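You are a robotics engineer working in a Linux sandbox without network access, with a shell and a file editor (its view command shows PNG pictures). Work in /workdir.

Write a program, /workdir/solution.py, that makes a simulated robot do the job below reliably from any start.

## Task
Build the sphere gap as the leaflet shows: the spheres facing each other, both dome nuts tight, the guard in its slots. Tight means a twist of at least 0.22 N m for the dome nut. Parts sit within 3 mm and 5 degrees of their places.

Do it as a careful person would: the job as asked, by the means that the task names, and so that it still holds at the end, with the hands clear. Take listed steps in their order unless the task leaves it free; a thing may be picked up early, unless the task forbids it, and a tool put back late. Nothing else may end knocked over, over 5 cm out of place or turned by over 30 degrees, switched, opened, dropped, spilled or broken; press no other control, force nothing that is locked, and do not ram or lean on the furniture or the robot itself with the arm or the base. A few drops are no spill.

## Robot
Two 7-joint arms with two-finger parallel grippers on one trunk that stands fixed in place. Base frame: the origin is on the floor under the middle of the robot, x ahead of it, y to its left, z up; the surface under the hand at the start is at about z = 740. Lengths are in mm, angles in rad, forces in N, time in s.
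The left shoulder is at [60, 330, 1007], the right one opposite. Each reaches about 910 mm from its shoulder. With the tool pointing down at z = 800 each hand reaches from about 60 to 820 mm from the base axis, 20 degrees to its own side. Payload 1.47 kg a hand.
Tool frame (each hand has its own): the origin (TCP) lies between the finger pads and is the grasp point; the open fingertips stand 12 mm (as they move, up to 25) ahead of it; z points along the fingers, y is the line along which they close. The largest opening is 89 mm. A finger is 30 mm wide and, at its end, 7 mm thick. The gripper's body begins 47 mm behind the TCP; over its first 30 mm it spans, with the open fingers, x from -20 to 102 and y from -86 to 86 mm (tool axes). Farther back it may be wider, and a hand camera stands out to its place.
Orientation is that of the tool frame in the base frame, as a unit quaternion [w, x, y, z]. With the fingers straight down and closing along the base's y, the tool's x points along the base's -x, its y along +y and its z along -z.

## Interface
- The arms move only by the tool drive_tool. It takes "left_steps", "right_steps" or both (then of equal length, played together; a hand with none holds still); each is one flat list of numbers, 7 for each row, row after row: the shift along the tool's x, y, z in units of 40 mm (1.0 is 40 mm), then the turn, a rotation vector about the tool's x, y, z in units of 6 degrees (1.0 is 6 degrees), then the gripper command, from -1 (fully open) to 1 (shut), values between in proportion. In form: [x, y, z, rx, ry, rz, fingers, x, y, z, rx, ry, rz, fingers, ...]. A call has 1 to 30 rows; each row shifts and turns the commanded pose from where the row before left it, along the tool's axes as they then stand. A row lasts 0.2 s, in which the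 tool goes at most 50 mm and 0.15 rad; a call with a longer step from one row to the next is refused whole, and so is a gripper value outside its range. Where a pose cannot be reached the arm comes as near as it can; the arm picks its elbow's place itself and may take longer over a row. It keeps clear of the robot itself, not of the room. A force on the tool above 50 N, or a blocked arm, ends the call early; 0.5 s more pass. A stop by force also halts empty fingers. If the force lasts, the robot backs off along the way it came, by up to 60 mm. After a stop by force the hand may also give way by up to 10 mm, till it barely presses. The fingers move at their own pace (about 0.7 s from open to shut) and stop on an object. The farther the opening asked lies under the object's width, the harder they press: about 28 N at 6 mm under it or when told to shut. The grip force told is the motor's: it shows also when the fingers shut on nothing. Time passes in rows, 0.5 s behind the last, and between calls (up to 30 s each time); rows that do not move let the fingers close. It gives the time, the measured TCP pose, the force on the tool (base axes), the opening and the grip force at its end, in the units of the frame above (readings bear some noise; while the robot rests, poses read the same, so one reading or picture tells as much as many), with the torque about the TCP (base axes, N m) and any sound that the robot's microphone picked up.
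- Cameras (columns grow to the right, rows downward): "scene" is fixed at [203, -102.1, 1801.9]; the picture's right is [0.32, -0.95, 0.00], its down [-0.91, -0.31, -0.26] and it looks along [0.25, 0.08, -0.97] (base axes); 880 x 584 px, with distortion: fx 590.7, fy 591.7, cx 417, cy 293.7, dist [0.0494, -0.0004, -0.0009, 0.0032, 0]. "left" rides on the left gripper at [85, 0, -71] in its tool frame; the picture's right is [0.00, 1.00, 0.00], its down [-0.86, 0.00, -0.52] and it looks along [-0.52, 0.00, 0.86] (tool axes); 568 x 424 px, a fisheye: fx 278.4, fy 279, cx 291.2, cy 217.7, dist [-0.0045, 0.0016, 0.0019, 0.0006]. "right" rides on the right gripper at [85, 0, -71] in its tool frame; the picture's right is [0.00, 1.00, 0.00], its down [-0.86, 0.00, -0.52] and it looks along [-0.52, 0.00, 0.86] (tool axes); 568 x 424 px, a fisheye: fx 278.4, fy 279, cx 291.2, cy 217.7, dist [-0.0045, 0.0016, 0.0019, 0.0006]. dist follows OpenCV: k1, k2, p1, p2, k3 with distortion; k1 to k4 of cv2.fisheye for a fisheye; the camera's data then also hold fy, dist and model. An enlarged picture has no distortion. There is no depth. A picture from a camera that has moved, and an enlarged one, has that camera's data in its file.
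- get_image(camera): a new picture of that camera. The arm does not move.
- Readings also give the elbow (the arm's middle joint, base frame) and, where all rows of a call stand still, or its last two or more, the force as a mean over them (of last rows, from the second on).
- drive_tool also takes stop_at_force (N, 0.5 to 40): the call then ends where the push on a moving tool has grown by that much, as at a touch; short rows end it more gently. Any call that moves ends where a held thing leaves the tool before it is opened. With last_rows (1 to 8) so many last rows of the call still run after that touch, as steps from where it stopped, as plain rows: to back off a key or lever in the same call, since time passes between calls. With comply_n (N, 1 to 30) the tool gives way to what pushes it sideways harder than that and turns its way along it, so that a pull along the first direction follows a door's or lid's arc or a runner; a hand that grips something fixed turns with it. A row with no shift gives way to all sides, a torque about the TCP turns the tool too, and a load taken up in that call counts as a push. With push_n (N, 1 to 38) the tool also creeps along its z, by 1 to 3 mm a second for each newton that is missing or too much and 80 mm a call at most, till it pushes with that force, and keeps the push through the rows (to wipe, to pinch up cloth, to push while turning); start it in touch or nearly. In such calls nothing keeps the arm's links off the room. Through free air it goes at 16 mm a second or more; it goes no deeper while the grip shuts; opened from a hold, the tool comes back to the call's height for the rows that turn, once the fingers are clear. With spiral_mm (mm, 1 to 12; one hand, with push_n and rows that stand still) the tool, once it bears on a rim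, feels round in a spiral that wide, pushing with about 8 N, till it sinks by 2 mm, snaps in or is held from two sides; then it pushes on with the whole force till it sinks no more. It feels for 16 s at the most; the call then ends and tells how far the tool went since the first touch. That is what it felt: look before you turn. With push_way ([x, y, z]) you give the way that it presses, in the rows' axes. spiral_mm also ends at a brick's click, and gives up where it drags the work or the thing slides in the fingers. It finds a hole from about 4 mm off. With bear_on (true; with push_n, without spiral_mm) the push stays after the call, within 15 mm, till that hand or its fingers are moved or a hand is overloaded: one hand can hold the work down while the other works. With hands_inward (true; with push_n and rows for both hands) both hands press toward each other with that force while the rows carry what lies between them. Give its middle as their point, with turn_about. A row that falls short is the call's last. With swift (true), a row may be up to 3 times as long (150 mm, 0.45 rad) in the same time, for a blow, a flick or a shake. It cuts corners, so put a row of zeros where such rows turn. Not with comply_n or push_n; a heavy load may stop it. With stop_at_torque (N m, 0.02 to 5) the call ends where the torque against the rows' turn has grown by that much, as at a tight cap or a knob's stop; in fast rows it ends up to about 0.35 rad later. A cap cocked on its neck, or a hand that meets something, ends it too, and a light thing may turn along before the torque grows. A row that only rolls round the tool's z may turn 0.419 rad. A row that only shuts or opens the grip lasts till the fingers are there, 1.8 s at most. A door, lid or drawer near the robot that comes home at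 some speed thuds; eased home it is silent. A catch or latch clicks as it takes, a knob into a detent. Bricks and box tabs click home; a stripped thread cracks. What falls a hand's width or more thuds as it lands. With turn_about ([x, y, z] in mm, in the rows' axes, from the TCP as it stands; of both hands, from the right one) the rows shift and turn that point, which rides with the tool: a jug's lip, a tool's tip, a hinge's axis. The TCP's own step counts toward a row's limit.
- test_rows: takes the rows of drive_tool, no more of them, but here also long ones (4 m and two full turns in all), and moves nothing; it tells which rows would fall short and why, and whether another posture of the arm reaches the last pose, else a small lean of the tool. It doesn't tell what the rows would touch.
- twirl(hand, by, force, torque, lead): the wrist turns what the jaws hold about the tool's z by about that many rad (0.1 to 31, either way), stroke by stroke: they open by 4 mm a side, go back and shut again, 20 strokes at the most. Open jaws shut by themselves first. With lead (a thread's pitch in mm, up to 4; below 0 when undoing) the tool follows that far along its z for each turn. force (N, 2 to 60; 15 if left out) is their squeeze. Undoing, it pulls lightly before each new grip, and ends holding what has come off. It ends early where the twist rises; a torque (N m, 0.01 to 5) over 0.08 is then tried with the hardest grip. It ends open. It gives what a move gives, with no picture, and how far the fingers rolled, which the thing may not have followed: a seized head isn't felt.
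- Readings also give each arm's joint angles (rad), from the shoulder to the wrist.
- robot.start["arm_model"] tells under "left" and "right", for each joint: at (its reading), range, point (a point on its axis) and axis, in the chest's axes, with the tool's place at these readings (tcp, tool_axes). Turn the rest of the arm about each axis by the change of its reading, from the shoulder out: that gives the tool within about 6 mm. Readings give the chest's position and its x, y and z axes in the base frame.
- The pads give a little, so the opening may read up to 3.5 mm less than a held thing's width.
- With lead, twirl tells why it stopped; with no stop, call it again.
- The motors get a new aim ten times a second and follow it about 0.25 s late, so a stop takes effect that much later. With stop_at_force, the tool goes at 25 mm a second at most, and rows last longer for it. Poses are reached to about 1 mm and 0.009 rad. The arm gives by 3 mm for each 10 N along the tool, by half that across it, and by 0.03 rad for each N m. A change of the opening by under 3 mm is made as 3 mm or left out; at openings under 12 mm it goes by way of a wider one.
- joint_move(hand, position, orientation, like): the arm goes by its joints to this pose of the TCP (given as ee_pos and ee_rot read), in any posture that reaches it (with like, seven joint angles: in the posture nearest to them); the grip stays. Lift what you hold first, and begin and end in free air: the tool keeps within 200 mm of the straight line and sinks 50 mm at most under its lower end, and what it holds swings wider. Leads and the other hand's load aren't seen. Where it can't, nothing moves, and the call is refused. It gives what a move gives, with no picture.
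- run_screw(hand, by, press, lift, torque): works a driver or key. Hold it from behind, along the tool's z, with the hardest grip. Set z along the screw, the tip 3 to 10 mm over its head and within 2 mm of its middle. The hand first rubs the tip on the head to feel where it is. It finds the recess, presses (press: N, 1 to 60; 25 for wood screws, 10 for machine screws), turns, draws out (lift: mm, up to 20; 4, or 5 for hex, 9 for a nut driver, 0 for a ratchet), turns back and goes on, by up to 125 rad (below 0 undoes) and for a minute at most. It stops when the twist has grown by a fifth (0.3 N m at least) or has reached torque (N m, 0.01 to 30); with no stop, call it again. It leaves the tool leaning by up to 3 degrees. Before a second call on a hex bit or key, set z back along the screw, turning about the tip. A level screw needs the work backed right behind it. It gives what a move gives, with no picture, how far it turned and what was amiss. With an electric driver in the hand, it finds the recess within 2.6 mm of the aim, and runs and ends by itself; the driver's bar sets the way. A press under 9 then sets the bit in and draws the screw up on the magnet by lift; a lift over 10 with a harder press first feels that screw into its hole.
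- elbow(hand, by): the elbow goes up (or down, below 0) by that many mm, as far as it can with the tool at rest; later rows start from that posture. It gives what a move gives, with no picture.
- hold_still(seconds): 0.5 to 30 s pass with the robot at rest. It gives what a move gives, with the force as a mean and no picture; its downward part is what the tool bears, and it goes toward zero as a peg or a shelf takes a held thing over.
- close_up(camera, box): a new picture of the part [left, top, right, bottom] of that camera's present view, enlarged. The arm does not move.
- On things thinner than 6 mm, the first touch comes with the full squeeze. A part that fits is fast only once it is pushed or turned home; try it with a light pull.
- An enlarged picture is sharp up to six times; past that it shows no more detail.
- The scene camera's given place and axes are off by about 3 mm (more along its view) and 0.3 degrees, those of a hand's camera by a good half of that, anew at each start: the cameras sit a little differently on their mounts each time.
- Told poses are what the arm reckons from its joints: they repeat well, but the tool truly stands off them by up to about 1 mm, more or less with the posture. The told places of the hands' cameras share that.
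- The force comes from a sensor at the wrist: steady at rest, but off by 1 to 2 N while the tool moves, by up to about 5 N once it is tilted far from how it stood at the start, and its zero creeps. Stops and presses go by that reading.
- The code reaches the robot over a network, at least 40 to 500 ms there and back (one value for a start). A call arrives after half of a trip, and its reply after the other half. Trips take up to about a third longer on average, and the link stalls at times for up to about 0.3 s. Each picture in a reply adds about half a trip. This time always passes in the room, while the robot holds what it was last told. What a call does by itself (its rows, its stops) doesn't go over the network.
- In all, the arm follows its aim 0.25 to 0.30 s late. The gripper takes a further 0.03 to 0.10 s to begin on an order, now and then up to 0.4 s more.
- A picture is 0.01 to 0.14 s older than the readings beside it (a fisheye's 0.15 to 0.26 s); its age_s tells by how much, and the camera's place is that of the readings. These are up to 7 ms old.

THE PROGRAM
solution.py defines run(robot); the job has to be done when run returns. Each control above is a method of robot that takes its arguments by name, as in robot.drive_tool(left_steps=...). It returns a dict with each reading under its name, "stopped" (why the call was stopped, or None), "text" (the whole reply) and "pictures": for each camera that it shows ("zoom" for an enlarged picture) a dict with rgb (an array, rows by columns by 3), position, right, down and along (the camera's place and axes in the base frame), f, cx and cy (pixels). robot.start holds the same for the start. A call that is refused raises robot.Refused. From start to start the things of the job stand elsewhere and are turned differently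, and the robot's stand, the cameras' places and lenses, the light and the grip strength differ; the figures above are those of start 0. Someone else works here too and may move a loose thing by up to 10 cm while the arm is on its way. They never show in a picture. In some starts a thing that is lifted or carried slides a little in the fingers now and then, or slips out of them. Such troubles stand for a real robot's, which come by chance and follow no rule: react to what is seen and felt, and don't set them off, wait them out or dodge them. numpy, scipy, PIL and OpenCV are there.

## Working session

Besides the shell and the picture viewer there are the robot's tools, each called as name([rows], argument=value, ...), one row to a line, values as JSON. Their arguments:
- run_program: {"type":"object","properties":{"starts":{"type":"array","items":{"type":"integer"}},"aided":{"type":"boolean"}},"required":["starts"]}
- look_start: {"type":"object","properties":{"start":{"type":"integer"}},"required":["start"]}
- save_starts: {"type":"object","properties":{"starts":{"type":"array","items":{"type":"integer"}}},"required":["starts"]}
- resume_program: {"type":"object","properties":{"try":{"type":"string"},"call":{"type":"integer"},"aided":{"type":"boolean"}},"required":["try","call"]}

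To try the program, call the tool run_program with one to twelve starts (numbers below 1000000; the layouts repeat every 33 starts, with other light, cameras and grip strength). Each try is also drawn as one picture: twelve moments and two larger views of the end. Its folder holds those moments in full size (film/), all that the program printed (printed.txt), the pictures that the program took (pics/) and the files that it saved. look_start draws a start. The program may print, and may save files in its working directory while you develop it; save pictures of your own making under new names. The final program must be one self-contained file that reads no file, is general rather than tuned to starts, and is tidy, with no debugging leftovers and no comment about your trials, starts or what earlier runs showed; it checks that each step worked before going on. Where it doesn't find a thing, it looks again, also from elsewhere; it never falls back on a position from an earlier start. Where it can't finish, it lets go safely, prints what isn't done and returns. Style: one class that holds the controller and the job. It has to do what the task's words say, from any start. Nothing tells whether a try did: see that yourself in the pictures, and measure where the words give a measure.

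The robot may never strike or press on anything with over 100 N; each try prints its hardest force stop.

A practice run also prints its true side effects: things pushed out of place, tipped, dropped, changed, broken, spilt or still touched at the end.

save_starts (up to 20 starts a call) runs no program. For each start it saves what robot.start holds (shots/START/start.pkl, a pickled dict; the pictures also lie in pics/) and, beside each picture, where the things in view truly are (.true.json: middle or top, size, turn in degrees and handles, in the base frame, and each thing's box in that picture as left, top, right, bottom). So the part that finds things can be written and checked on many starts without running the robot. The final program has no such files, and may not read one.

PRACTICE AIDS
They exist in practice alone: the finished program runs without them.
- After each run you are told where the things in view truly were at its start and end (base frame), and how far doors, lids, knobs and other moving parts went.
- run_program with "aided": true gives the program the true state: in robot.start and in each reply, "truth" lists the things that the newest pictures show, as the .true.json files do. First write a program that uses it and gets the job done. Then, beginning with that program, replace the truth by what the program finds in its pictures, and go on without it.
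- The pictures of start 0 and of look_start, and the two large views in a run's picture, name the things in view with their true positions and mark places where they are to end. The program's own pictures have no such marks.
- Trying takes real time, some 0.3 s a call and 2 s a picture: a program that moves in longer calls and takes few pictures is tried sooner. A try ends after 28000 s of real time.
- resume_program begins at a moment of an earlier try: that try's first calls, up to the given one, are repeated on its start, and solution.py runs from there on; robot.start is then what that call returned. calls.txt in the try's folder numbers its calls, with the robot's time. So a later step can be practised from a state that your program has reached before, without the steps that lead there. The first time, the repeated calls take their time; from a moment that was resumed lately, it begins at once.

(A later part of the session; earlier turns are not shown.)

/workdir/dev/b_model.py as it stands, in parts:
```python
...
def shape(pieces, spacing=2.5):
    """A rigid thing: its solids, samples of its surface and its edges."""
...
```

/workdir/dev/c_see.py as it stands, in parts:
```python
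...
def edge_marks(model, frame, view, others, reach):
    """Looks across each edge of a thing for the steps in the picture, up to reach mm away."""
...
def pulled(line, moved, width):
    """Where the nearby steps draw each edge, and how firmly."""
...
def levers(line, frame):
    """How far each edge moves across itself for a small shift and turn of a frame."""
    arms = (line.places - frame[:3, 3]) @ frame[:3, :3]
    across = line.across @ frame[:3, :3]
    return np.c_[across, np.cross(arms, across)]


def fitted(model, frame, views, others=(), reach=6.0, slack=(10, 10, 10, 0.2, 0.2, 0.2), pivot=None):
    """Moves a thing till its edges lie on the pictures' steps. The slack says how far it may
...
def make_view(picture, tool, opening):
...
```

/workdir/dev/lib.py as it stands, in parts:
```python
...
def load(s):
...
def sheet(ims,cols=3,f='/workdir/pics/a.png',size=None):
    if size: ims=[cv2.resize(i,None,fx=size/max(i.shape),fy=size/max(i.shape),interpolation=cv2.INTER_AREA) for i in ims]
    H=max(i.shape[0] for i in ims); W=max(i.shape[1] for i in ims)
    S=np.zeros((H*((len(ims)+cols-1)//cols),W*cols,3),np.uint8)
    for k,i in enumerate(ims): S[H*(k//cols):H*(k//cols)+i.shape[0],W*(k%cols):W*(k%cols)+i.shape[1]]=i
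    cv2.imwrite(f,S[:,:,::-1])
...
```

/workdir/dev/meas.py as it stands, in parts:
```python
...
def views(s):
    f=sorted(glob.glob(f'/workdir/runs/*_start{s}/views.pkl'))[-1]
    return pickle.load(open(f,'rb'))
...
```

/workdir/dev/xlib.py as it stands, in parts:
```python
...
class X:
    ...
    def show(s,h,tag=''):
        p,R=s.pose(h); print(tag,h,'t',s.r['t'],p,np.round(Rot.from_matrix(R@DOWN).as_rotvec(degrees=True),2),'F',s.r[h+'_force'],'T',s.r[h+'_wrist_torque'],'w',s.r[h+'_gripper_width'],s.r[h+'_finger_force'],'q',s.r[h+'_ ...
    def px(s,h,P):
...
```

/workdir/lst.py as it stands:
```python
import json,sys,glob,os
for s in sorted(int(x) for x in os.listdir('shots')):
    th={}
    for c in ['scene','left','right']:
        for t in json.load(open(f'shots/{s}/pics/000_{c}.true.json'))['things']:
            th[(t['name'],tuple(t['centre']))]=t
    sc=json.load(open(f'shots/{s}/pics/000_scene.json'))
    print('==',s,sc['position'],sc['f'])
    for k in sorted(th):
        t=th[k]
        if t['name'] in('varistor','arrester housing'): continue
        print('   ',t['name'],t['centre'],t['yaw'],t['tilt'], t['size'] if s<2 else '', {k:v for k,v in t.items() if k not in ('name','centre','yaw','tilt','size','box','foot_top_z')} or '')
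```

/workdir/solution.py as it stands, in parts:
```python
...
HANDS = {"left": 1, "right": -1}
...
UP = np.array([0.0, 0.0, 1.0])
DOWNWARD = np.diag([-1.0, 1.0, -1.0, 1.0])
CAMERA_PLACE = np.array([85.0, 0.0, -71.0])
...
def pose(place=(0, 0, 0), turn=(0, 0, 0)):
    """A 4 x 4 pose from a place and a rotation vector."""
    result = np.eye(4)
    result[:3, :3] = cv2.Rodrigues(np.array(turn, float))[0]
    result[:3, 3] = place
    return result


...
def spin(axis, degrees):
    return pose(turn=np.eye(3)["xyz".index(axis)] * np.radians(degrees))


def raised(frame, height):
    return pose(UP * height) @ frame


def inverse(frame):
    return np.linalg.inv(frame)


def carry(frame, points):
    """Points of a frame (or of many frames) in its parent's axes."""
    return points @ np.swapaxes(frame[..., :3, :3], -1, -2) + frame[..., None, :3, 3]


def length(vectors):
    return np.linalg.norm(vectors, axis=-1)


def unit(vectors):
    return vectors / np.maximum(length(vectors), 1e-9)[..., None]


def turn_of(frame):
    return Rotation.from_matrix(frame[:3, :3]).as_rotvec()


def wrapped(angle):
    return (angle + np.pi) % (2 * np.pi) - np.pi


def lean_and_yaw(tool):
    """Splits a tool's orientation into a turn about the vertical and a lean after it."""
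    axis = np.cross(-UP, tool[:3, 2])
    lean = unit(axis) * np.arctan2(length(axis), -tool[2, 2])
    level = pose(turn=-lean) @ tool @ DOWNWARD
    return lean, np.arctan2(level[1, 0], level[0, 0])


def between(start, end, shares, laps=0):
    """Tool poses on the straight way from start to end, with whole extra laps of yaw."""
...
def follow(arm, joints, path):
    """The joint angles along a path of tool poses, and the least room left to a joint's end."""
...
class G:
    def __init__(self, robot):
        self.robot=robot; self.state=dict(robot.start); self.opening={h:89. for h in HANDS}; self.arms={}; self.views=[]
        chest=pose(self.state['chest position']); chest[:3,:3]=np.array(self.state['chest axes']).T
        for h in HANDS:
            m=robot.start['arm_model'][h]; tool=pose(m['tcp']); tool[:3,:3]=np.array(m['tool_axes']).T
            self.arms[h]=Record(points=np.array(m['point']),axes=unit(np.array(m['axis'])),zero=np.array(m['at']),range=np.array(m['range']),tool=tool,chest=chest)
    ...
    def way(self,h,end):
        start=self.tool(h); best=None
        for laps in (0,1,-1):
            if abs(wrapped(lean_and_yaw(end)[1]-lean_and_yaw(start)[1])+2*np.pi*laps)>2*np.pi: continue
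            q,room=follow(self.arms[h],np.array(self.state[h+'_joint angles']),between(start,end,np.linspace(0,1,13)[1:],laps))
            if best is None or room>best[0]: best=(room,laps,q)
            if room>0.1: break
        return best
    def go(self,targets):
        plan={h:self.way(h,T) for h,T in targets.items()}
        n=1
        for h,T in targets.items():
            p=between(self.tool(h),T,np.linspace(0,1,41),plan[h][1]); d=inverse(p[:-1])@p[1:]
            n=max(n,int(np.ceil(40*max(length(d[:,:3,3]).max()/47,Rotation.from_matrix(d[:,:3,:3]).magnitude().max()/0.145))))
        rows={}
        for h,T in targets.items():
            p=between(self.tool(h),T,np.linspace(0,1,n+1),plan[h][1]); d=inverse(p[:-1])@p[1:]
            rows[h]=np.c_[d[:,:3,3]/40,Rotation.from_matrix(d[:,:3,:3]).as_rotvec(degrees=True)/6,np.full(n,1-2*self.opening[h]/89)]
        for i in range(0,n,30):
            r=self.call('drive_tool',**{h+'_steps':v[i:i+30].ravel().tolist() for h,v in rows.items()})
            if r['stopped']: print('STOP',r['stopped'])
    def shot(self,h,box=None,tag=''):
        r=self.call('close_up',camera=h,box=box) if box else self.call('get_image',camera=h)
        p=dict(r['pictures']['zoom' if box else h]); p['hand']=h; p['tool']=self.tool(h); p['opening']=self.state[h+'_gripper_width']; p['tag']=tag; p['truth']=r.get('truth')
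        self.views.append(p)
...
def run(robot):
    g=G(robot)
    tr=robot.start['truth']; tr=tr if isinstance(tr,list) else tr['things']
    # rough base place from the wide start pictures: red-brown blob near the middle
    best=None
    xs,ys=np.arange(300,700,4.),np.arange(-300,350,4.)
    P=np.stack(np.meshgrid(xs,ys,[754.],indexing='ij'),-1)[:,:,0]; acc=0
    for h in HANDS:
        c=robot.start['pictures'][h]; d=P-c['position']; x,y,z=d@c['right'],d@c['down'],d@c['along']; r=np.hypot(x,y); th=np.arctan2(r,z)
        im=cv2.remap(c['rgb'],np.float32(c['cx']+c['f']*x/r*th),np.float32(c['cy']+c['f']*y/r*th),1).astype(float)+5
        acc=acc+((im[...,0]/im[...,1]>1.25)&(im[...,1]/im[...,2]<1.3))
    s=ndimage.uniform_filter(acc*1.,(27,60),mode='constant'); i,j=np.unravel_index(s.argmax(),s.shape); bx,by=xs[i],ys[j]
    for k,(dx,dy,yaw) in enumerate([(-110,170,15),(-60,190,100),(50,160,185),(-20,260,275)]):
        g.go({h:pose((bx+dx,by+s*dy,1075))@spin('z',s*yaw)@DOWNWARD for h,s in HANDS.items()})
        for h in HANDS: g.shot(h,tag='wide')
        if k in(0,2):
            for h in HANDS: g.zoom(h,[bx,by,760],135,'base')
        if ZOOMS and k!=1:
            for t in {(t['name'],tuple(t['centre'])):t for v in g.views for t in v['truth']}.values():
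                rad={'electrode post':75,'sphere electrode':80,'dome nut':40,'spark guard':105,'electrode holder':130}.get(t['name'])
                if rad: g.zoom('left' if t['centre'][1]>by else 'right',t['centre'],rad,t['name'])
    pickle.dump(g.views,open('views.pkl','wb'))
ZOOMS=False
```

View /workdir/start0/pics/000_scene.png

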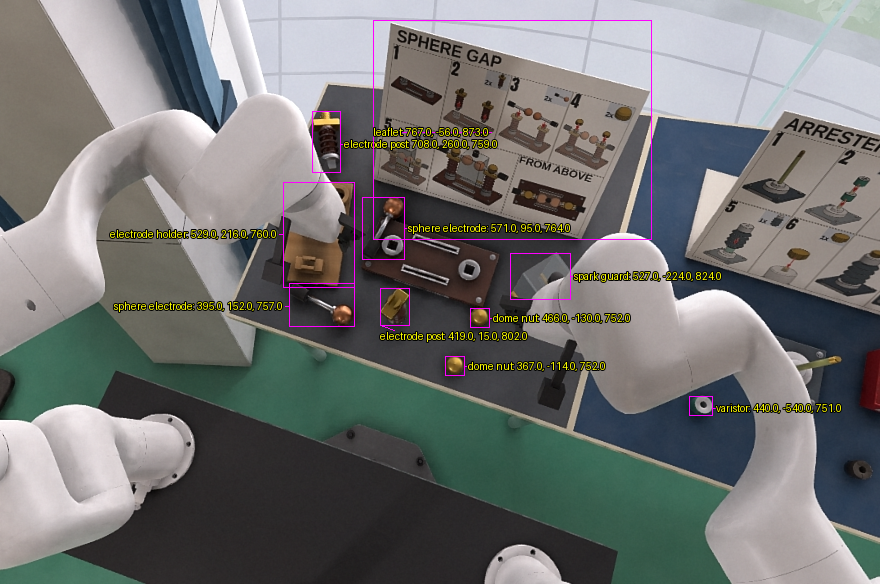

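```bash
cd /workdir && python3 - <<'E'
exec(open('dev/lib.py').read())
V,T=load(104)
print([ (v.tag,v.side) for v in V])
sheet([v.rgb for v in V if v.tag=='wide'],3)
E
cat dev/dims.py; python3 lst.py | head -60
```

```text
[('wide', 'left'), ('wide', 'right'), ('base', 'left'), ('base', 'right'), ('electrode post', 'left'), ('sphere electrode', 'left'), ('electrode post', 'left'), ('sphere electrode', 'left'), ('spark guard', 'right'), ('dome nut', 'right'), ('dome nut', 'right'), ('electrode holder', 'left'), ('wide', 'left'), ('wide', 'right'), ('wide', 'left'), ('wide', 'right'), ('base', 'left'), ('base', 'right'), ('electrode post', 'left'), ('sphere electrode', 'left'), ('electrode post', 'left'), ('sphere electrode', 'left'), ('spark guard', 'right'), ('dome nut', 'right'), ('dome nut', 'right'), ('electrode holder', 'left'), ('wide', 'left'), ('wide', 'right'), ('electrode post', 'left'), ('sphere electrode', 'left'), ('electrode post', 'left'), ('sphere electrode', 'left'), ('spark guard', 'right'), ('dome nut', 'right'), ('dome nut', 'right'), ('electrode holder', 'left')]
from lib import *
import sys
if not os.path.exists('init.pkl'):
    init={}
    for s in STARTS:
        V,T=load(s); W=[v for v in V if v.tag in('base','wide')]
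        c=(V[0].tool[:3,3]+V[1].tool[:3,3])/2+[110,0,0]
        Z=[v for v in V if v.tag=='base']
        r=max((fitted(SHAPES['base'],pose((c[0]+dx,c[1]+dy,740))@spin('z',90+a),Z[:2],reach=12,slack=(20,20,1,.005,.005,.2)) for dx in (-10,0,10) for dy in (-12,0,12) for a in (-8,0,8)),key=lambda r:r[1])
        B=fitted(SHAPES['base'],r[0],Z,slack=(20,20,.5,.003,.003,.2))[0]; things=[('base',B)]
        print(s,B[:3,3],np.degrees(turn_of(B))[2],r[1])
        for t in T:
            if t['name'] not in NAMES: continue
            k=NAMES[t['name']]; Z=[v for v in V if v.tag==t['name']]
            r=max((fitted(SHAPES[k],F,Z,reach=4) for F in truth_frames(t)),key=lambda r:r[1]); things.append((k,r[0],t))
        init[s]=(things,{h:np.eye(4) for h in HANDS})
    pickle.dump(init,open('init.pkl','wb'))
init=pickle.load(open('init.pkl','rb'))
off={};n=0
for k,m in SHAPES.items():
    if k in NAMES.values() or k=='base': off[k]=n; n+=6*len(m.pieces)
ND=n; Hs=np.zeros((ND,ND)); gs=np.zeros(ND)
for s in STARTS:
    V,T=load(s); things,cams=init[s]; things=[list(t) for t in things]
    V=[v for v in V if v.tag!='wide']
    for it,(span,width) in enumerate([(3,1.2),(2.5,0.8),(2,0.6),(2,.5)]):
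        for v in V: v.camera=v.told@cams[v.side]
        N=ND+12+6*len(things); H=np.zeros((N,N)); g=np.zeros(N)
        for j,h in enumerate(HANDS):
            sl=slice(ND+6*j,ND+6*j+6); P=np.diag(1/np.array([1.5,1.5,2.5,.003,.003,.003])**2); H[sl,sl]+=P; g[sl]-=P@np.r_[cams[h][:3,3],turn_of(cams[h])]
        recs=[Record(shape=SHAPES[t[0]],frame=t[1]) for t in things]
        for i,t in enumerate(things):
            k,F=t[:2]; m=SHAPES[k]; sl=np.arange(ND+12+6*i,ND+18+6*i)
            H[sl,sl]+=1/np.array([5,5,5,.1,.1,.1])**2
            if k in('base','nut','guard','holder') or (k=='post' and t[2]['tilt']==0):
                z0=740 if k!='post' else t[2]['centre'][2]-62
                H[sl[2],sl[2]]+=400; g[sl[2]]+=400*(z0-F[2,3]); up=F[:3,:3].T@UP
                for a,e in((3,-up[1]),(4,up[0])): H[sl[a],sl[a]]+=1e7; g[sl[a]]+=1e7*e
            for v in V:
                l=edge_marks(m,F,v,[r for r in recs if r is not recs[i]],span)
                if not l or len(l.index)<30: continue
                gaps,firm=pulled(l,np.zeros(len(l.index)),width); w=firm*l.weights/(4*(0.25+l.grain**2))
                J=np.zeros((len(w),N)); J[:,sl]=levers(l,F); j=list(HANDS).index(v.side); J[:,ND+6*j:ND+6*j+6]=-levers(l,v.camera)
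                pc=m.piece[l.index]; mid=np.array([p.middle for p in m.pieces])[pc]; half=np.array([p.half for p in m.pieces])[pc]
                u=(m.edges[l.index]-mid)/half; ac=l.across@F[:3,:3]; r=np.arange(len(w))
                for a in range(3):
                    J[r,off[k]+6*pc+2*a]=ac[:,a]*(1-u[:,a])/2; J[r,off[k]+6*pc+2*a+1]=ac[:,a]*(1+u[:,a])/2
                nz=np.flatnonzero(np.abs(J).sum(0)); J=J[:,nz]
                H[np.ix_(nz,nz)]+=J.T@(J*w[:,None]); g[nz]+=J.T@(w*gaps)
        d=np.linalg.solve(H[ND:,ND:],g[ND:])
        for j,h in enumerate(HANDS): cams[h]=cams[h]@pose(d[6*j:6*j+3],d[6*j+3:6*j+6])
        for i,t in enumerate(things): t[1]=t[1]@pose(d[12+6*i:15+6*i],d[15+6*i:18+6*i])
    init[s]=(things,cams)
    K=np.linalg.solve(H[ND:,ND:],H[ND:,:ND]); Hs+=H[:ND,:ND]-H[:ND,ND:]@K; gs+=g[:ND]-K.T@g[ND:]
    if '-v' in sys.argv: print(s,[np.r_[c[:3,3],np.degrees(turn_of(c))] for c in cams.values()])
pickle.dump(init,open('init.pkl','wb'))
d=np.linalg.solve(Hs+np.eye(ND)*4,gs)
for k in off:
    if len(sys.argv)>1 and k not in sys.argv and 'all' not in sys.argv: continue
    for i,p in enumerate(SHAPES[k].pieces):
        if p.role=='bulk': continue
        lim=np.c_[p.middle-p.half,p.middle+p.half].ravel()+d[off[k]+6*i:off[k]+6*i+6]
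        print(k,p.paint,'x %.1f±%.1f y %.1f±%.1f z %.1f..%.1f'%(lim[:2].mean(),np.ptp(lim[:2])/2,lim[2:4].mean(),np.ptp(lim[2:4])/2,lim[4],lim[5]),' dz',d[off[k]+6*i+4:off[k]+6*i+6].round(1))
== 0 [203.0, -102.1, 1801.9] 590.7
    dome nut [367.0, -114.0, 752.0] 49.0 0 [34.0, 34.0, 24.0] 
    dome nut [466.0, -130.0, 752.0] -88.0 0 [34.0, 34.0, 24.0] 
    electrode holder [529.0, 216.0, 760.0] -78.0 0 [110.0, 210.0, 40.0] 
    electrode post [419.0, 15.0, 802.0] -16.0 0 [52.0, 38.0, 124.0] 
    electrode post [708.0, 260.0, 759.0] -62.0 90 [52.0, 38.0, 124.0] 
    leaflet [767.0, -56.0, 873.0] -89.0 0 [420.0, 193.0, 265.0] 
    spark guard [527.0, -224.0, 824.0] -129.0 0 [80.0, 68.0, 168.0] 
    sphere electrode [395.0, 152.0, 757.0] -100.0 4 [131.0, 40.0, 40.0] 
    sphere electrode [571.0, 95.0, 764.0] -8.0 12 [131.0, 40.0, 40.0] 
== 1 [51.1, 908.4, 1513.1] 790.9
    dome nut [423.0, -158.0, 752.0] -85.0 0 [34.0, 34.0, 24.0] 
    dome nut [635.0, -325.0, 752.0] 76.0 0 [34.0, 34.0, 24.0] 
    electrode holder [506.0, 164.0, 760.0] -92.0 0 [110.0, 210.0, 40.0] 
    electrode post [434.0, -67.0, 802.0] 113.0 0 [52.0, 38.0, 124.0] 
    electrode post [611.0, 215.0, 812.0] -5.0 0 [52.0, 38.0, 124.0] 
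    leaflet [752.0, -62.0, 873.0] -86.0 0 [420.0, 193.0, 265.0] 
    spark guard [542.0, -310.0, 824.0] 7.0 0 [80.0, 68.0, 168.0] 
    sphere electrode [394.0, 162.0, 761.0] -107.0 1 [131.0, 40.0, 40.0] 
    sphere electrode [638.0, -2.0, 757.0] 96.0 101 [131.0, 40.0, 40.0] 
== 2 [100.2, -133.6, 1741.9] 764.6
    dome nut [336.0, -149.0, 752.0] -148.0 0  
    dome nut [361.0, -339.0, 752.0] -29.0 0  
    electrode holder [431.0, 238.0, 760.0] -94.0 0  
    electrode post [450.0, 285.0, 812.0] -69.0 0  
    electrode post [583.0, 100.0, 802.0] 162.0 0  
    leaflet [724.0, -10.0, 873.0] -90.0 0  
    spark guard [518.0, -235.0, 824.0] -74.0 0  
    sphere electrode [327.0, 180.0, 761.0] -160.0 1  
    sphere electrode [362.0, 45.0, 757.0] -23.0 4  
== 3 [154.9, -952.2, 1599.1] 790.9
    dome nut [388.0, -211.0, 752.0] 37.0 0  
    dome nut [450.0, -287.0, 752.0] 109.0 0  
    electrode holder [427.0, 286.0, 760.0] -84.0 0  
    electrode post [311.0, 285.0, 802.0] -99.0 0  
    electrode post [317.0, 161.0, 802.0] -33.0 0  
    leaflet [733.0, 43.0, 873.0] -85.0 0  
    spark guard [503.0, -161.0, 824.0] -20.0 0  
    sphere electrode [403.0, -54.0, 757.0] 99.0 4  
    sphere electrode [423.0, 281.0, 777.0] -84.0 0  
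== 4 [267.1, -632.0, 1370.5] 790.9
    dome nut [360.0, -57.0, 752.0] 103.0 0  
    dome nut [377.0, 108.0, 752.0] 171.0 0  
    electrode holder [433.0, 326.0, 760.0] -91.0 0  
    electrode post [408.0, 179.0, 802.0] 28.0 0  
    electrode post [545.0, 259.0, 802.0] -13.0 0  
    leaflet [751.0, -9.0, 873.0] -87.0 0  
    spark guard [551.0, -130.0, 824.0] -64.0 0  
    sphere electrode [375.0, 23.0, 763.0] -164.0 3  
    sphere electrode [624.0, 40.0, 757.0] 78.0 100  
== 5 [-48.9, 1299.4, 1760.7] 790.9
    dome nut [410.0, -182.0, 752.0] 4.0 0  
    dome nut [525.0, -126.0, 752.0] 150.0 0  
    electrode holder [484.0, 262.0, 760.0] -85.0 0  
    electrode post [327.0, 259.0, 802.0] -15.0 0  
    electrode post [540.0, 188.0, 802.0] 25.0 0  
    leaflet [724.0, 40.0, 873.0] -90.0 0  
    spark guard [509.0, -246.0, 824.0] -158.0 0  
    sphere electrode [346.0, 90.0, 757.0] 128.0 4  
    sphere electrode [535.0, 65.0, 767.0] 29.0 113  Traceback (most recent call last):
  File "/workdir/lst.py", line 12, in <module>
    print('   ',t['name'],t['centre'],t['yaw'],t['tilt'], t['size'] if s<2 else '', {k:v for k,v in t.items() if k not in ('name','centre','yaw','tilt','size','box','foot_top_z')} or '')
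    ~~~~~^^^^^^^^^^^^^^^^^^^^^^^^^^^^^^^^^^^^^^^^^^^^^^^^^^^^^^^^^^^^^^^^^^^^^^^^^^^^^^^^^^^^^^^^^^^^^^^^^^^^^^^^^^^^^^^^^^^^^^^^^^^^^^^^^^^^^^^^^^^^^^^^^^^^^^^^^^^^^^^^^^^^^^^^^^^^^^^^^
BrokenPipeError: [Errno 32] Broken pipe
```

View /workdir/pics/a.png

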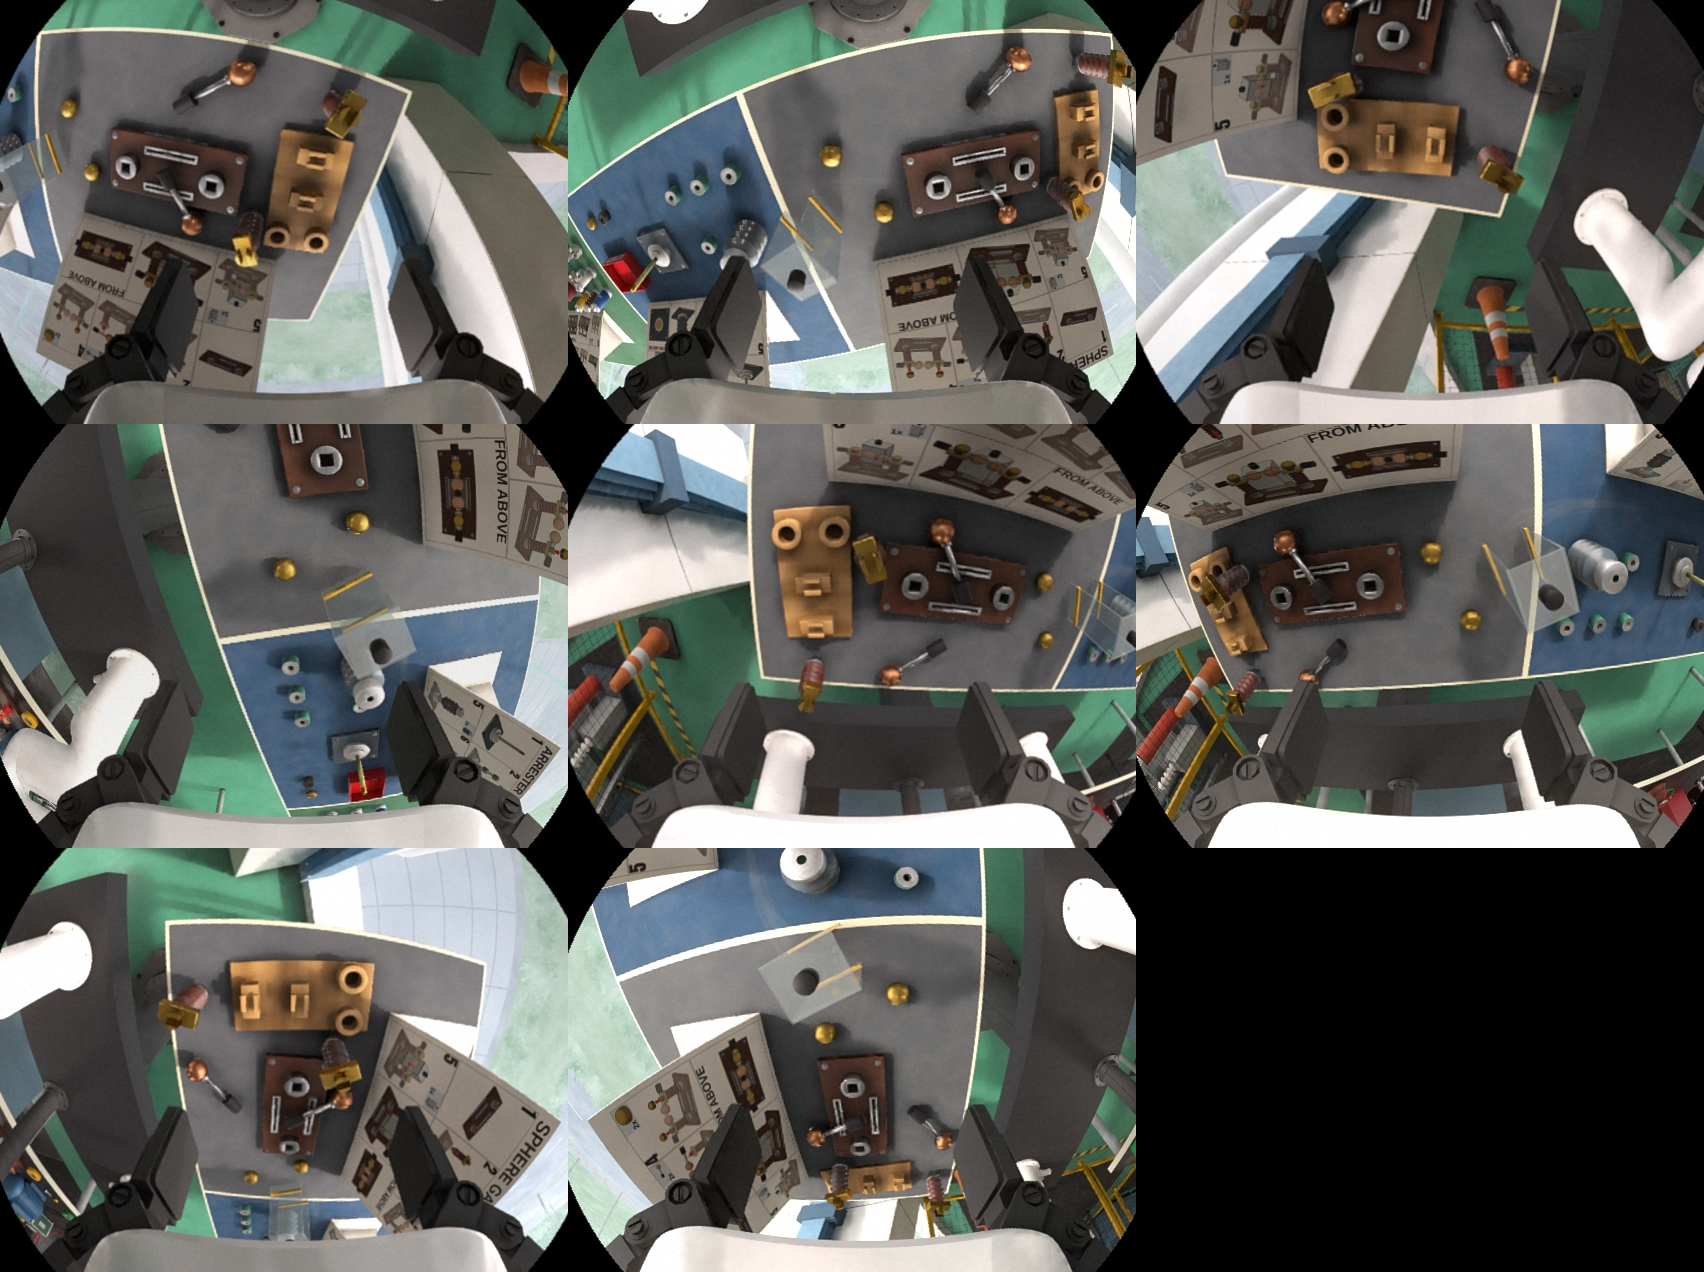

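```bash
cd /workdir && cat > dev/xc.py <<'E'
import pickle, time
np.set_printoptions(precision=2,suppress=True,linewidth=170)
class X:
    def __init__(self, robot):
        self.robot=robot; self.state=dict(robot.start); self.arms={}; self.views=[]
        self.opening={h:89. for h in HANDS}; self.cam={h:np.eye(4) for h in HANDS}; self.n=0
        if 'arm_model' not in robot.start: return
        chest=pose(self.state['chest position']); chest[:3,:3]=np.array(self.state['chest axes']).T
        for h in HANDS:
            m=robot.start['arm_model'][h]; tool=pose(m['tcp']); tool[:3,:3]=np.array(m['tool_axes']).T
            self.arms[h]=Record(points=np.array(m['point']),axes=unit(np.array(m['axis'])),zero=np.array(m['at']),range=np.array(m['range']),tool=tool,chest=chest)
    def call(self,name,**k):
        r=getattr(self.robot,name)(**k); self.state.update(r); self.n+=1; return r
    def tool(self,h):
        w,x,y,z=self.state[h+'_ee_rot']; return pose(self.state[h+'_ee_pos'],Rotation.from_quat([x,y,z,w]).as_rotvec())
    def way(self,h,end):
        start=self.tool(h); best=None
        for laps in (0,1,-1):
            if abs(wrapped(lean_and_yaw(end)[1]-lean_and_yaw(start)[1])+2*np.pi*laps)>2*np.pi: continue
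            q,room=follow(self.arms[h],np.array(self.state[h+'_joint angles']),between(start,end,np.linspace(0,1,13)[1:],laps))
            if best is None or room>best[0]: best=(room,laps,q)
            if room>0.1: break
        return best
    def go(self,h,T,step=47,turn=0.145,**opt):
        laps=self.way(h,T)[1]
        p=between(self.tool(h),T,np.linspace(0,1,41),laps); d=inverse(p[:-1])@p[1:]
        n=max(1,int(np.ceil(40*max(length(d[:,:3,3]).max()/step,Rotation.from_matrix(d[:,:3,:3]).magnitude().max()/turn))))
        p=between(self.tool(h),T,np.linspace(0,1,n+1),laps); d=inverse(p[:-1])@p[1:]
        rows=np.c_[d[:,:3,3]/40,Rotation.from_matrix(d[:,:3,:3]).as_rotvec(degrees=True)/6,np.full(n,1-2*self.opening[h]/89)]
        for i in range(0,n,30):
            r=self.call('drive_tool',**{h+'_steps':rows[i:i+30].ravel().tolist()},**opt)
            if r['stopped']: return r['stopped']
    def fine(self,h,T,**k):
        self.go(h,T,**k)
        for _ in range(2):
            d=inverse(self.tool(h))@T
            if length(d[:3,3])<0.25 and length(turn_of(d))<0.003: break
            self.go(h,T)
    def grip(self,h,w):
        self.opening[h]=w; self.call('drive_tool',**{h+'_steps':[0,0,0,0,0,0,1-2*w/89]*2})
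    def say(self,h,tag):
        s=self.state; T=self.tool(h); l,y=lean_and_yaw(T)
        print(self.n,tag,T[:3,3],'lean',np.degrees(l[:2]),'yaw %.1f'%np.degrees(y),'F',s[h+'_force'],'M',s[h+'_wrist_torque'],'w',s[h+'_gripper_width'],s[h+'_finger_force'],(s['stopped'] or '')[:60])
    def shot(self,h,box=None,tag=''):
        r=self.call('close_up',camera=h,box=box) if box else self.call('get_image',camera=h)
        p=dict(r['pictures']['zoom' if box else h]); p['hand']=h; p['tool']=self.tool(h); p['opening']=self.state[h+'_gripper_width']; p['tag']=tag; p['truth']=r.get('truth')
        self.views.append(p); v=make_view(p,p['tool'],p['opening']); v.side=h; v.camera=v.told@self.cam[h]; return v
    def zoom(self,h,P,rad,tag=''):
        d=carry(inverse(self.tool(h)),np.array([P],float))[0]-CAMERA_PLACE; a=np.radians(31.1)
        c=np.array([d[1],d@[-np.cos(a),0,-np.sin(a)],d@[-np.sin(a),0,np.cos(a)]]); rr=np.hypot(*c[:2])
        u=c[:2]/rr*np.arctan2(rr,c[2])*278.7+[291.2,217.7]; w=max(40,278.7*np.arctan(rad/length(d)))
        box=[int(max(0,u[0]-w)),int(max(0,u[1]-w)),int(min(568,u[0]+w)),int(min(424,u[1]+w))]
        if box[2]-box[0]>30 and box[3]-box[1]>30: return self.shot(h,box,tag)
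    def save(self): pickle.dump(self.views,open('views.pkl','wb'))
    def calibrate(self,h,B,views):
        """joint fit of camera offset and base pose"""
        C=np.eye(4); m=SHAPES['base']; B0=B
        for span,width in [(6,2.5),(4,1.5),(3,1),(2,.6),(2,.5)]:
            H=np.diag(1/np.array([20,20,.1,.001,.001,.1,2,2,2.5,.003,.003,.003])**2); d0=inverse(B0)@B
            g=-H@np.r_[d0[:3,3],turn_of(d0),C[:3,3],turn_of(C)]
            for v in views:
                v.camera=v.told@C; l=edge_marks(m,B,v,(),span)
                gaps,firm=pulled(l,np.zeros(len(l.index)),width); w=firm*l.weights/(4*(0.25+l.grain**2))
                J=np.c_[levers(l,B),-levers(l,v.camera)]; H+=J.T@(J*w[:,None]); g+=J.T@(w*gaps)
            d=np.linalg.solve(H,g); B=B@pose(d[:3],d[3:6]); C=C@pose(d[6:9],d[9:])
        self.cam[h]=C; print('cal',h,C[:3,3],np.degrees(turn_of(C)),'base',B[:3,3],np.degrees(turn_of(B)))
        return B
def down(p,yaw): return pose(p)@spin('z',yaw)@DOWNWARD
def yaw_of(F): return np.degrees(np.arctan2(F[1,0],F[0,0]))
def show(tag,F): print(tag,F[:3,3],'x',F[:3,0],'z',F[:3,2])
E
cat > dev/x1.py <<'E'
def run(robot):
    g=X(robot)
    try: job(g)
    finally: g.save()
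def job(g):
    L,R='left','right'
    g.go(R,down((400,-400,1075),-90))
    V=[]
    for yaw in (10,100,190,280):
        g.fine(L,down((470,40,1010),yaw)); V.append(g.zoom(L,[490,40,760],135,'base'))
    r=max((fitted(SHAPES['base'],pose((490+dx,by+dy,740))@spin('z',90),V[:1],reach=12,slack=(20,20,1,.005,.005,.2)) for dx in (0,) for by in (-10,40,90) for dy in (-12,0,12)),key=lambda r:r[1])
    print(r[0][:3,3],r[1])
    B=g.calibrate(L,r[0],V)
    # post
    F=pose((583,100,740))@spin('z',162); V=[]
    for yaw in (252,342):
        g.fine(L,down((583,100,960),yaw if yaw<300 else 162)); V.append(g.zoom(L,[583,100,810],75,'post'))
    F,met=fitted(SHAPES['post'],F,V,slack=(5,5,1,.01,.01,.2)); show('post',F); print(met)
    G=down((0,0,92+25.4),0)
    g.grip(L,45); g.fine(L,raised(F@G,40)); g.fine(L,F@G,step=10); g.say(L,'around'); g.zoom(L,F[:3,3]+UP*70,70,'around')
    g.grip(L,0); g.say(L,'gripped'); held=inverse(g.tool(L))@F
    g.go(L,raised(F@G,50),step=15); g.call('hold_still',seconds=1); g.say(L,'lifted')
    v=g.zoom(L,(g.tool(L)@held)[:3,3]+UP*70,70,'held')
    F2,met=fitted(SHAPES['post'],g.tool(L)@held,[v],slack=(3,3,3,.05,.05,.1)); show('held0',held); show('held1',inverse(g.tool(L))@F2); print(met)
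    held=inverse(g.tool(L))@F2
    S=B@pose((75,0,14)); T=S@inverse(held)
    g.fine(L,raised(T,24),step=25); g.say(L,'over')
    v=g.zoom(L,S[:3,3]+UP*60,80,'over')
    F2,met=fitted(SHAPES['post'],g.tool(L)@held,[v],slack=(3,3,3,.05,.05,.1)); show('held2',inverse(g.tool(L))@F2); print(met)
    B2,met=fitted(SHAPES['base'],B,[v],[Record(shape=SHAPES['post'],frame=F2)],slack=(3,3,1,.003,.003,.02)); show('base2',B2); print(met)
    g.go(R,down((S[0,3]-100,S[1,3]-260,940),-150)); g.go(R,down((S[0,3]-130,S[1,3]-230,880),-110)); g.zoom(R,S[:3,3]+UP*25,40,'side')
    g.go(L,raised(T,-3),step=1.5,stop_at_force=4); g.say(L,'in'); print('short',g.tool(L)[2,3]-T[2,3])
    g.zoom(R,S[:3,3]+UP*25,40,'side'); g.call('hold_still',seconds=1); g.say(L,'still')
E
cat dev/[a-c]_*.py dev/xc.py dev/x1.py > solution.py; python3 - <<'E'
import pickle
s=pickle.load(open('/workdir/shots/2/start.pkl','rb'))
from PIL import Image
import numpy as np
Image.fromarray(np.hstack([s['pictures'][h]['rgb'] for h in ('left','right')])).save('/workdir/pics/a.png')
print(s['left_ee_pos'],s['right_ee_pos'])
E
```

```text
[443.6, 130.7, 1055.8] [409.9, -214.8, 1063.6]
```

View /workdir/pics/a.png

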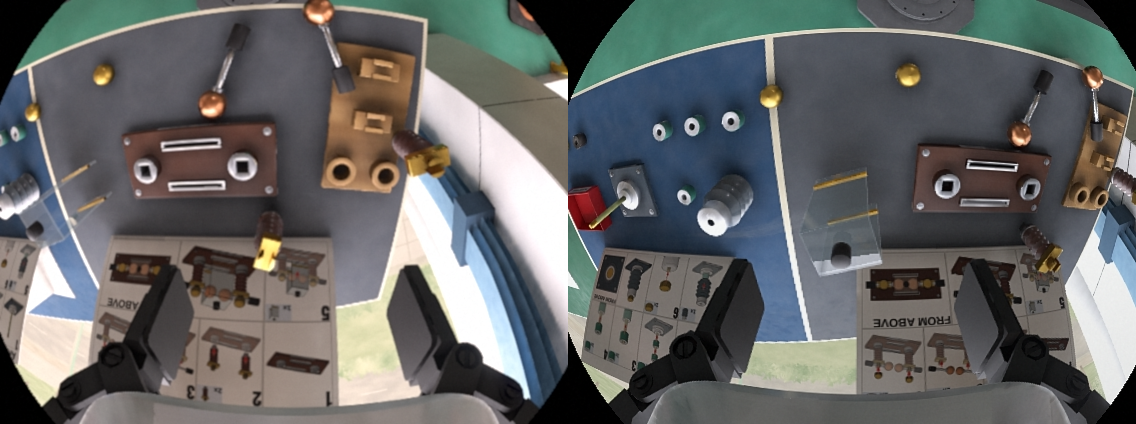

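run_program(starts=[2])

```text
start 2: the program ran to its end; ended at 52 s after 45 calls; force stops 0; side effects: gap post0 is still touched; picture: runs/009_start2/film.png
truly, at the start (base frame, mm): electrode post middle [583.0, 100.0, 802.0], turned 162.0 degrees; sphere electrode middle [362.0, 45.0, 757.0], turned -23.0 degrees; electrode post middle [450.0, 285.0, 812.0], turned -69.0 degrees; sphere electrode middle [327.0, 180.0, 761.0], turned -160.0 degrees; spark guard middle [518.0, -235.0, 824.0], turned -74.0 degrees; dome nut middle [336.0, -149.0, 752.0], turned -148.0 degrees; dome nut middle [361.0, -339.0, 752.0], turned -29.0 degrees; electrode holder middle [431.0, 238.0, 760.0], turned -94.0 degrees; arrester housing middle [510.0, -420.0, 791.0], turned -90.0 degrees; varistor middle [390.0, -400.0, 751.0], turned -90.0 degrees; leaflet middle [724.0, -10.0, 873.0], turned -90.0 degrees; varistor middle [390.0, -470.0, 751.0], turned -90.0 degrees; varistor middle [510.0, -520.0, 751.0], turned -90.0 degrees
truly, at the end (base frame, mm): electrode post middle [490.0, 66.0, 833.0], turned 91.0 degrees; sphere electrode middle [362.0, 45.0, 757.0], turned -23.0 degrees; electrode post middle [450.0, 285.0, 812.0], turned -69.0 degrees; sphere electrode middle [327.0, 180.0, 761.0], turned -160.0 degrees; spark guard middle [518.0, -235.0, 824.0], turned -74.0 degrees; dome nut middle [336.0, -149.0, 752.0], turned -148.0 degrees; dome nut middle [361.0, -339.0, 752.0], turned -29.0 degrees; electrode holder middle [431.0, 238.0, 760.0], turned -94.0 degrees; leaflet middle [724.0, -10.0, 873.0], turned -90.0 degrees; varistor middle [390.0, -400.0, 751.0], turned -90.0 degrees; arrester housing middle [510.0, -420.0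, 791.0], turned -90.0 degrees; varistor middle [390.0, -470.0, 751.0], turned -90.0 degrees; varistor middle [390.0, -540.0, 751.0], turned -90.0 degrees; varistor middle [510.0, -520.0, 751.0], turned -90.0 degrees
[489.98 -11.26 742.42] 0.7076813764699205
cal left [-0.8  -2.87  0.66] [-0.4   0.17  0.12] base [489.3  -10.93 742.42] [-0.25 -0.25 89.74]
post [582.21  98.68 740.37] x [-0.95  0.33 -0.  ] z [0.   0.01 1.  ]
0.5820705272799843
32 around [582.5  99.5 857.4] lean [-0.51  0.43] yaw 160.9 F [0.1, -0.1, -0.2] M [0.01, 0.01, 0.0] w 44.7 0.1 
34 gripped [582.6  99.5 857.5] lean [-0.62  0.45] yaw 160.9 F [0.1, 0.1, -0.3] M [-0.06, -0.01, 0.0] w 23.9 28.1 
36 lifted [581.9 100.3 908.3] lean [-0.47 -0.04] yaw 160.9 F [-0.1, -0.2, -2.3] M [0.03, -0.02, 0.0] w 23.9 28.0 
held0 [  0.36  -0.6  117.13] x [-1.    0.    0.01] z [-0.01  0.   -1.  ]
held1 [  2.14  -1.32 114.6 ] x [-1.   -0.02 -0.  ] z [ 0.    0.01 -1.  ]
0.6309104614785477
40 over [490.   67.4 895.1] lean [-0.25  0.4 ] yaw 90.6 F [-0.1, 0.1, -2.2] M [-0.03, -0.01, 0.0] w 23.9 27.5 
held2 [  2.76  -1.37 114.77] x [-1.   -0.02 -0.  ] z [ 0.    0.01 -1.  ]
0.6103147712444518
base2 [489.94 -12.02 742.44] x [ 0.  1. -0.] z [-0.  0.  1.]
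0.7174488909067105
44 in [489.8  66.5 889. ] lean [-0.25  0.4 ] yaw 90.6 F [-0.5, -0.4, -1.9] M [-0.01, -0.06, 0.0] w 23.9 27.9 stopped in row 8 (left hand): the force on the tool changed 
short 17.990973459831935
45 still [489.8  66.4 888.8] lean [-0.33  0.32] yaw 90.6 F [-0.4, -0.3, -2.1] M [-0.01, -0.1, 0.0] w 23.9 27.8
```

```bash
cd /workdir && cat > dev/vs.py <<'E'
import sys,pickle,glob,cv2,numpy as np
# vs.py RUN tag-or-indices [size] [cols]
d=sorted(glob.glob(f'/workdir/runs/{sys.argv[1]}*'))[-1]
V=pickle.load(open(d+'/views.pkl','rb'))
sel=sys.argv[2].split(','); size=int(sys.argv[3]) if len(sys.argv)>3 else 480; cols=int(sys.argv[4]) if len(sys.argv)>4 else 3
ims=[np.ascontiguousarray(v['rgb']) for i,v in enumerate(V) if str(i) in sel or str(i-len(V)) in sel or v['tag'] in sel]
ims=[cv2.resize(i,None,fx=size/max(i.shape),fy=size/max(i.shape),interpolation=cv2.INTER_AREA) for i in ims]
H=max(i.shape[0] for i in ims); W=max(i.shape[1] for i in ims); cols=min(cols,len(ims))
S=np.zeros((H*((len(ims)+cols-1)//cols),W*cols,3),np.uint8)
for k,i in enumerate(ims): S[H*(k//cols):H*(k//cols)+i.shape[0],W*(k%cols):W*(k%cols)+i.shape[1]]=i
cv2.imwrite('/workdir/pics/a.png',S[:,:,::-1]); print(len(V),[v['tag'] for v in V][-14:])
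E
python3 dev/vs.py 009 0,around,held,over,side
```

```text
9 ['base', 'base', 'base', 'base', 'post', 'post', 'around', 'held', 'over']
```

View /workdir/pics/a.png

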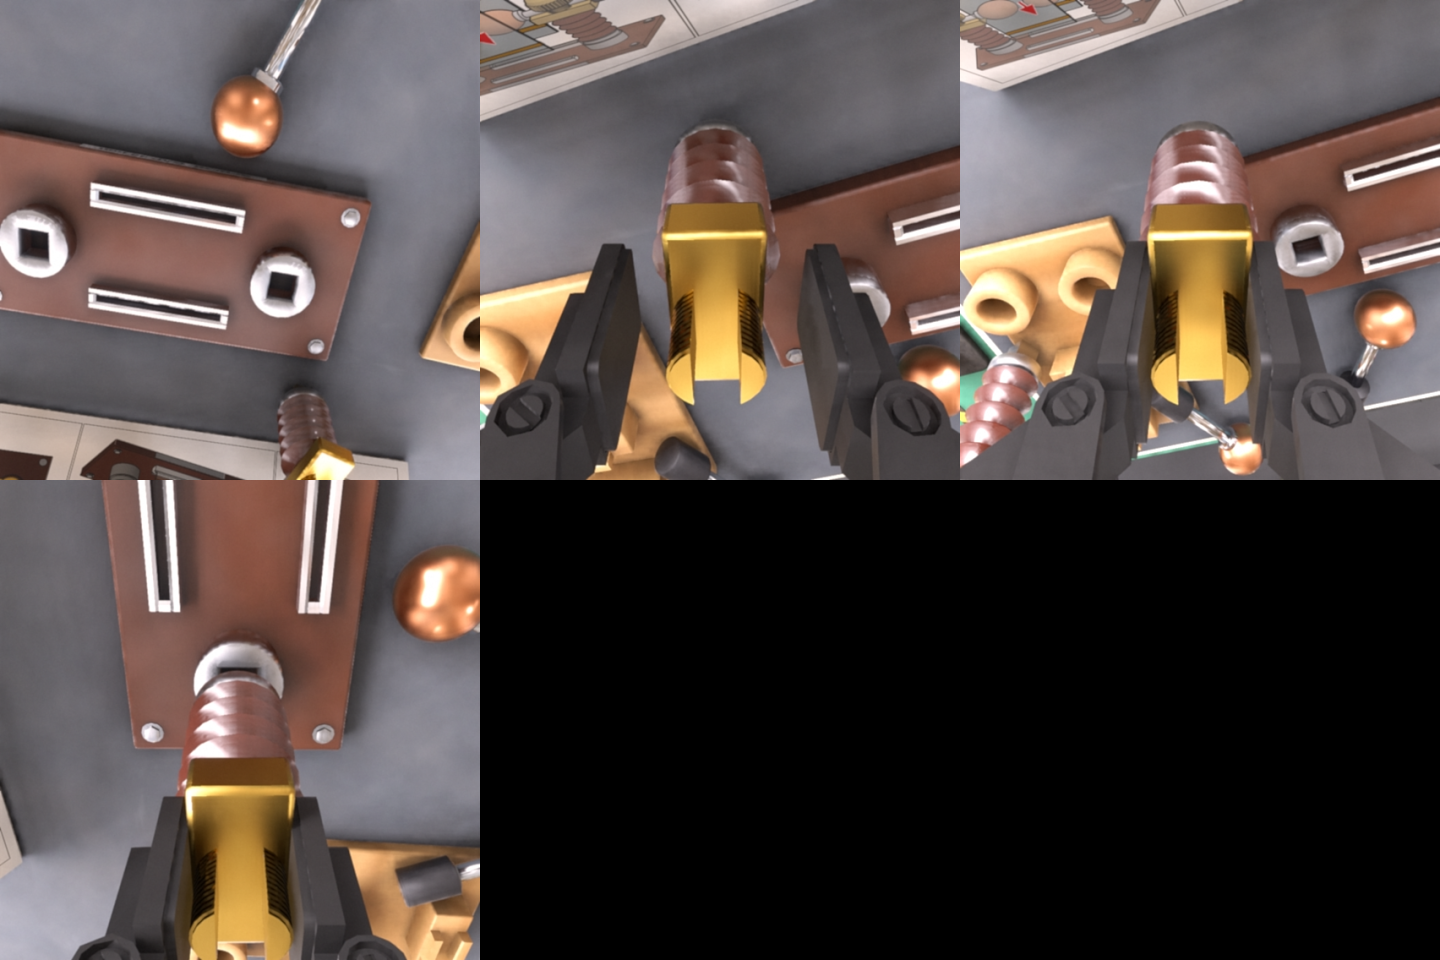

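```bash
cd /workdir && tail -8 runs/009_start2/calls.txt | cut -c1-160; python3 - <<'E'
import pickle,json
s=pickle.load(open('/workdir/shots/2/start.pkl','rb'))
open('/workdir/dev/xarm.py','w').write('ARM_MODEL='+repr(json.loads(json.dumps(s['arm_model'])))+'\n')
E
python3 - <<'E'
p='/workdir/dev/xc.py'; s=open(p).read()
s=s.replace("        if 'arm_model' not in robot.start: return\n","").replace("m=robot.start['arm_model'][h]","m=robot.start.get('arm_model',ARM_MODEL)[h]")
s=s.replace("self.opening={h:89. for h in HANDS}","self.opening={h:0. if self.state[h+'_finger_force']>10 else self.state[h+'_gripper_width'] for h in HANDS}")
s+='''
def run(robot):
    g=X(robot)
    try: job(g)
    finally: g.save()
L,R='left','right'
'''
open(p,'w').write(s)
E
cat > dev/x2.py <<'E'
def job(g):
    S=np.array([490,65,772.])
    g.go(R,down((480,-170,900),-170)); g.go(R,down((450,-150,850),-160)); g.zoom(R,S,30,'side'); g.shot(R,tag='side')
    T=g.tool(L)
    for f in (6,10,15):
        st=g.go(L,raised(T,-22),step=1.5,stop_at_force=f); g.say(L,'in %d'%f); g.zoom(R,S,30,'side')
        if g.tool(L)[2,3]<T[2,3]-10: break
    g.call('hold_still',seconds=1); g.say(L,'still'); g.grip(L,45); g.say(L,'open'); g.zoom(R,S,30,'side'); g.zoom(R,S+UP*100,40,'side')
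E
cat > dev/xb.sh <<'E'
cd /workdir; cat dev/[a-c]_*.py dev/xarm.py dev/xc.py dev/$1.py > solution.py
E
sh dev/xb.sh x2
```

```text
38 42.8 s drive_tool
39 43.6 s drive_tool
40 44.5 s drive_tool
41 44.5 s close_up
42 47.0 s drive_tool
43 48.6 s drive_tool
44 50.8 s drive_tool
45 52.4 s hold_still
```

resume_program(try="009_start2", call=45)

```text
start 2: the program ran to its end; ended at 63 s after 9 calls; force stops 0; side effects: none; picture: runs/010_start2/film.png
truly, at the start (base frame, mm): electrode post middle [583.0, 100.0, 802.0], turned 162.0 degrees; sphere electrode middle [362.0, 45.0, 757.0], turned -23.0 degrees; electrode post middle [450.0, 285.0, 812.0], turned -69.0 degrees; sphere electrode middle [327.0, 180.0, 761.0], turned -160.0 degrees; spark guard middle [518.0, -235.0, 824.0], turned -74.0 degrees; dome nut middle [336.0, -149.0, 752.0], turned -148.0 degrees; dome nut middle [361.0, -339.0, 752.0], turned -29.0 degrees; electrode holder middle [431.0, 238.0, 760.0], turned -94.0 degrees; arrester housing middle [510.0, -420.0, 791.0], turned -90.0 degrees; varistor middle [390.0, -400.0, 751.0], turned -90.0 degrees; leaflet middle [724.0, -10.0, 873.0], turned -90.0 degrees; varistor middle [390.0, -470.0, 751.0], turned -90.0 degrees; varistor middle [510.0, -520.0, 751.0], turned -90.0 degrees
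truly, at the end (base frame, mm): electrode post middle [490.0, 65.0, 818.0], turned 91.0 degrees; sphere electrode middle [362.0, 45.0, 757.0], turned -23.0 degrees; electrode post middle [450.0, 285.0, 812.0], turned -69.0 degrees; sphere electrode middle [327.0, 180.0, 761.0], turned -160.0 degrees; spark guard middle [546.0, -249.0, 780.0], turned -50.0 degrees; dome nut middle [336.0, -149.0, 752.0], turned -148.0 degrees; dome nut middle [361.0, -339.0, 752.0], turned -29.0 degrees; electrode holder middle [431.0, 238.0, 760.0], turned -94.0 degrees; leaflet middle [724.0, -10.0, 873.0], turned -90.0 degrees; varistor middle [390.0, -400.0, 751.0], turned -90.0 degrees; arrester housing middle [510.0, -420.0, 791.0], turned -90.0 degrees; varistor middle [390.0, -470.0, 751.0], turned -90.0 degrees; varistor middle [510.0, -520.0, 751.0], turned -90.0 degrees; varistor middle [390.0, -540.0, 751.0], turned -90.0 degrees
5 in 6 [489.3  66.2 873.7] lean [-0.25  0.4 ] yaw 90.6 F [-0.4, -0.3, -1.9] M [-0.07, -0.05, -0.01] w 23.9 27.4 stopped in row 14 (left hand): the force on the tool changed
7 still [489.2  66.5 873.7] lean [-0.49  0.32] yaw 90.6 F [0.2, -1.6, -1.2] M [-0.12, -0.06, -0.02] w 23.9 28.0 
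8 open [489.4  67.  873.9] lean [-0.49  0.32] yaw 90.6 F [0.0, -0.2, -0.4] M [0.03, 0.0, 0.0] w 44.3 0.0
```

```bash
cd /workdir && python3 dev/vs.py 010 side
```

```text
4 ['side', 'side', 'side', 'side']
```

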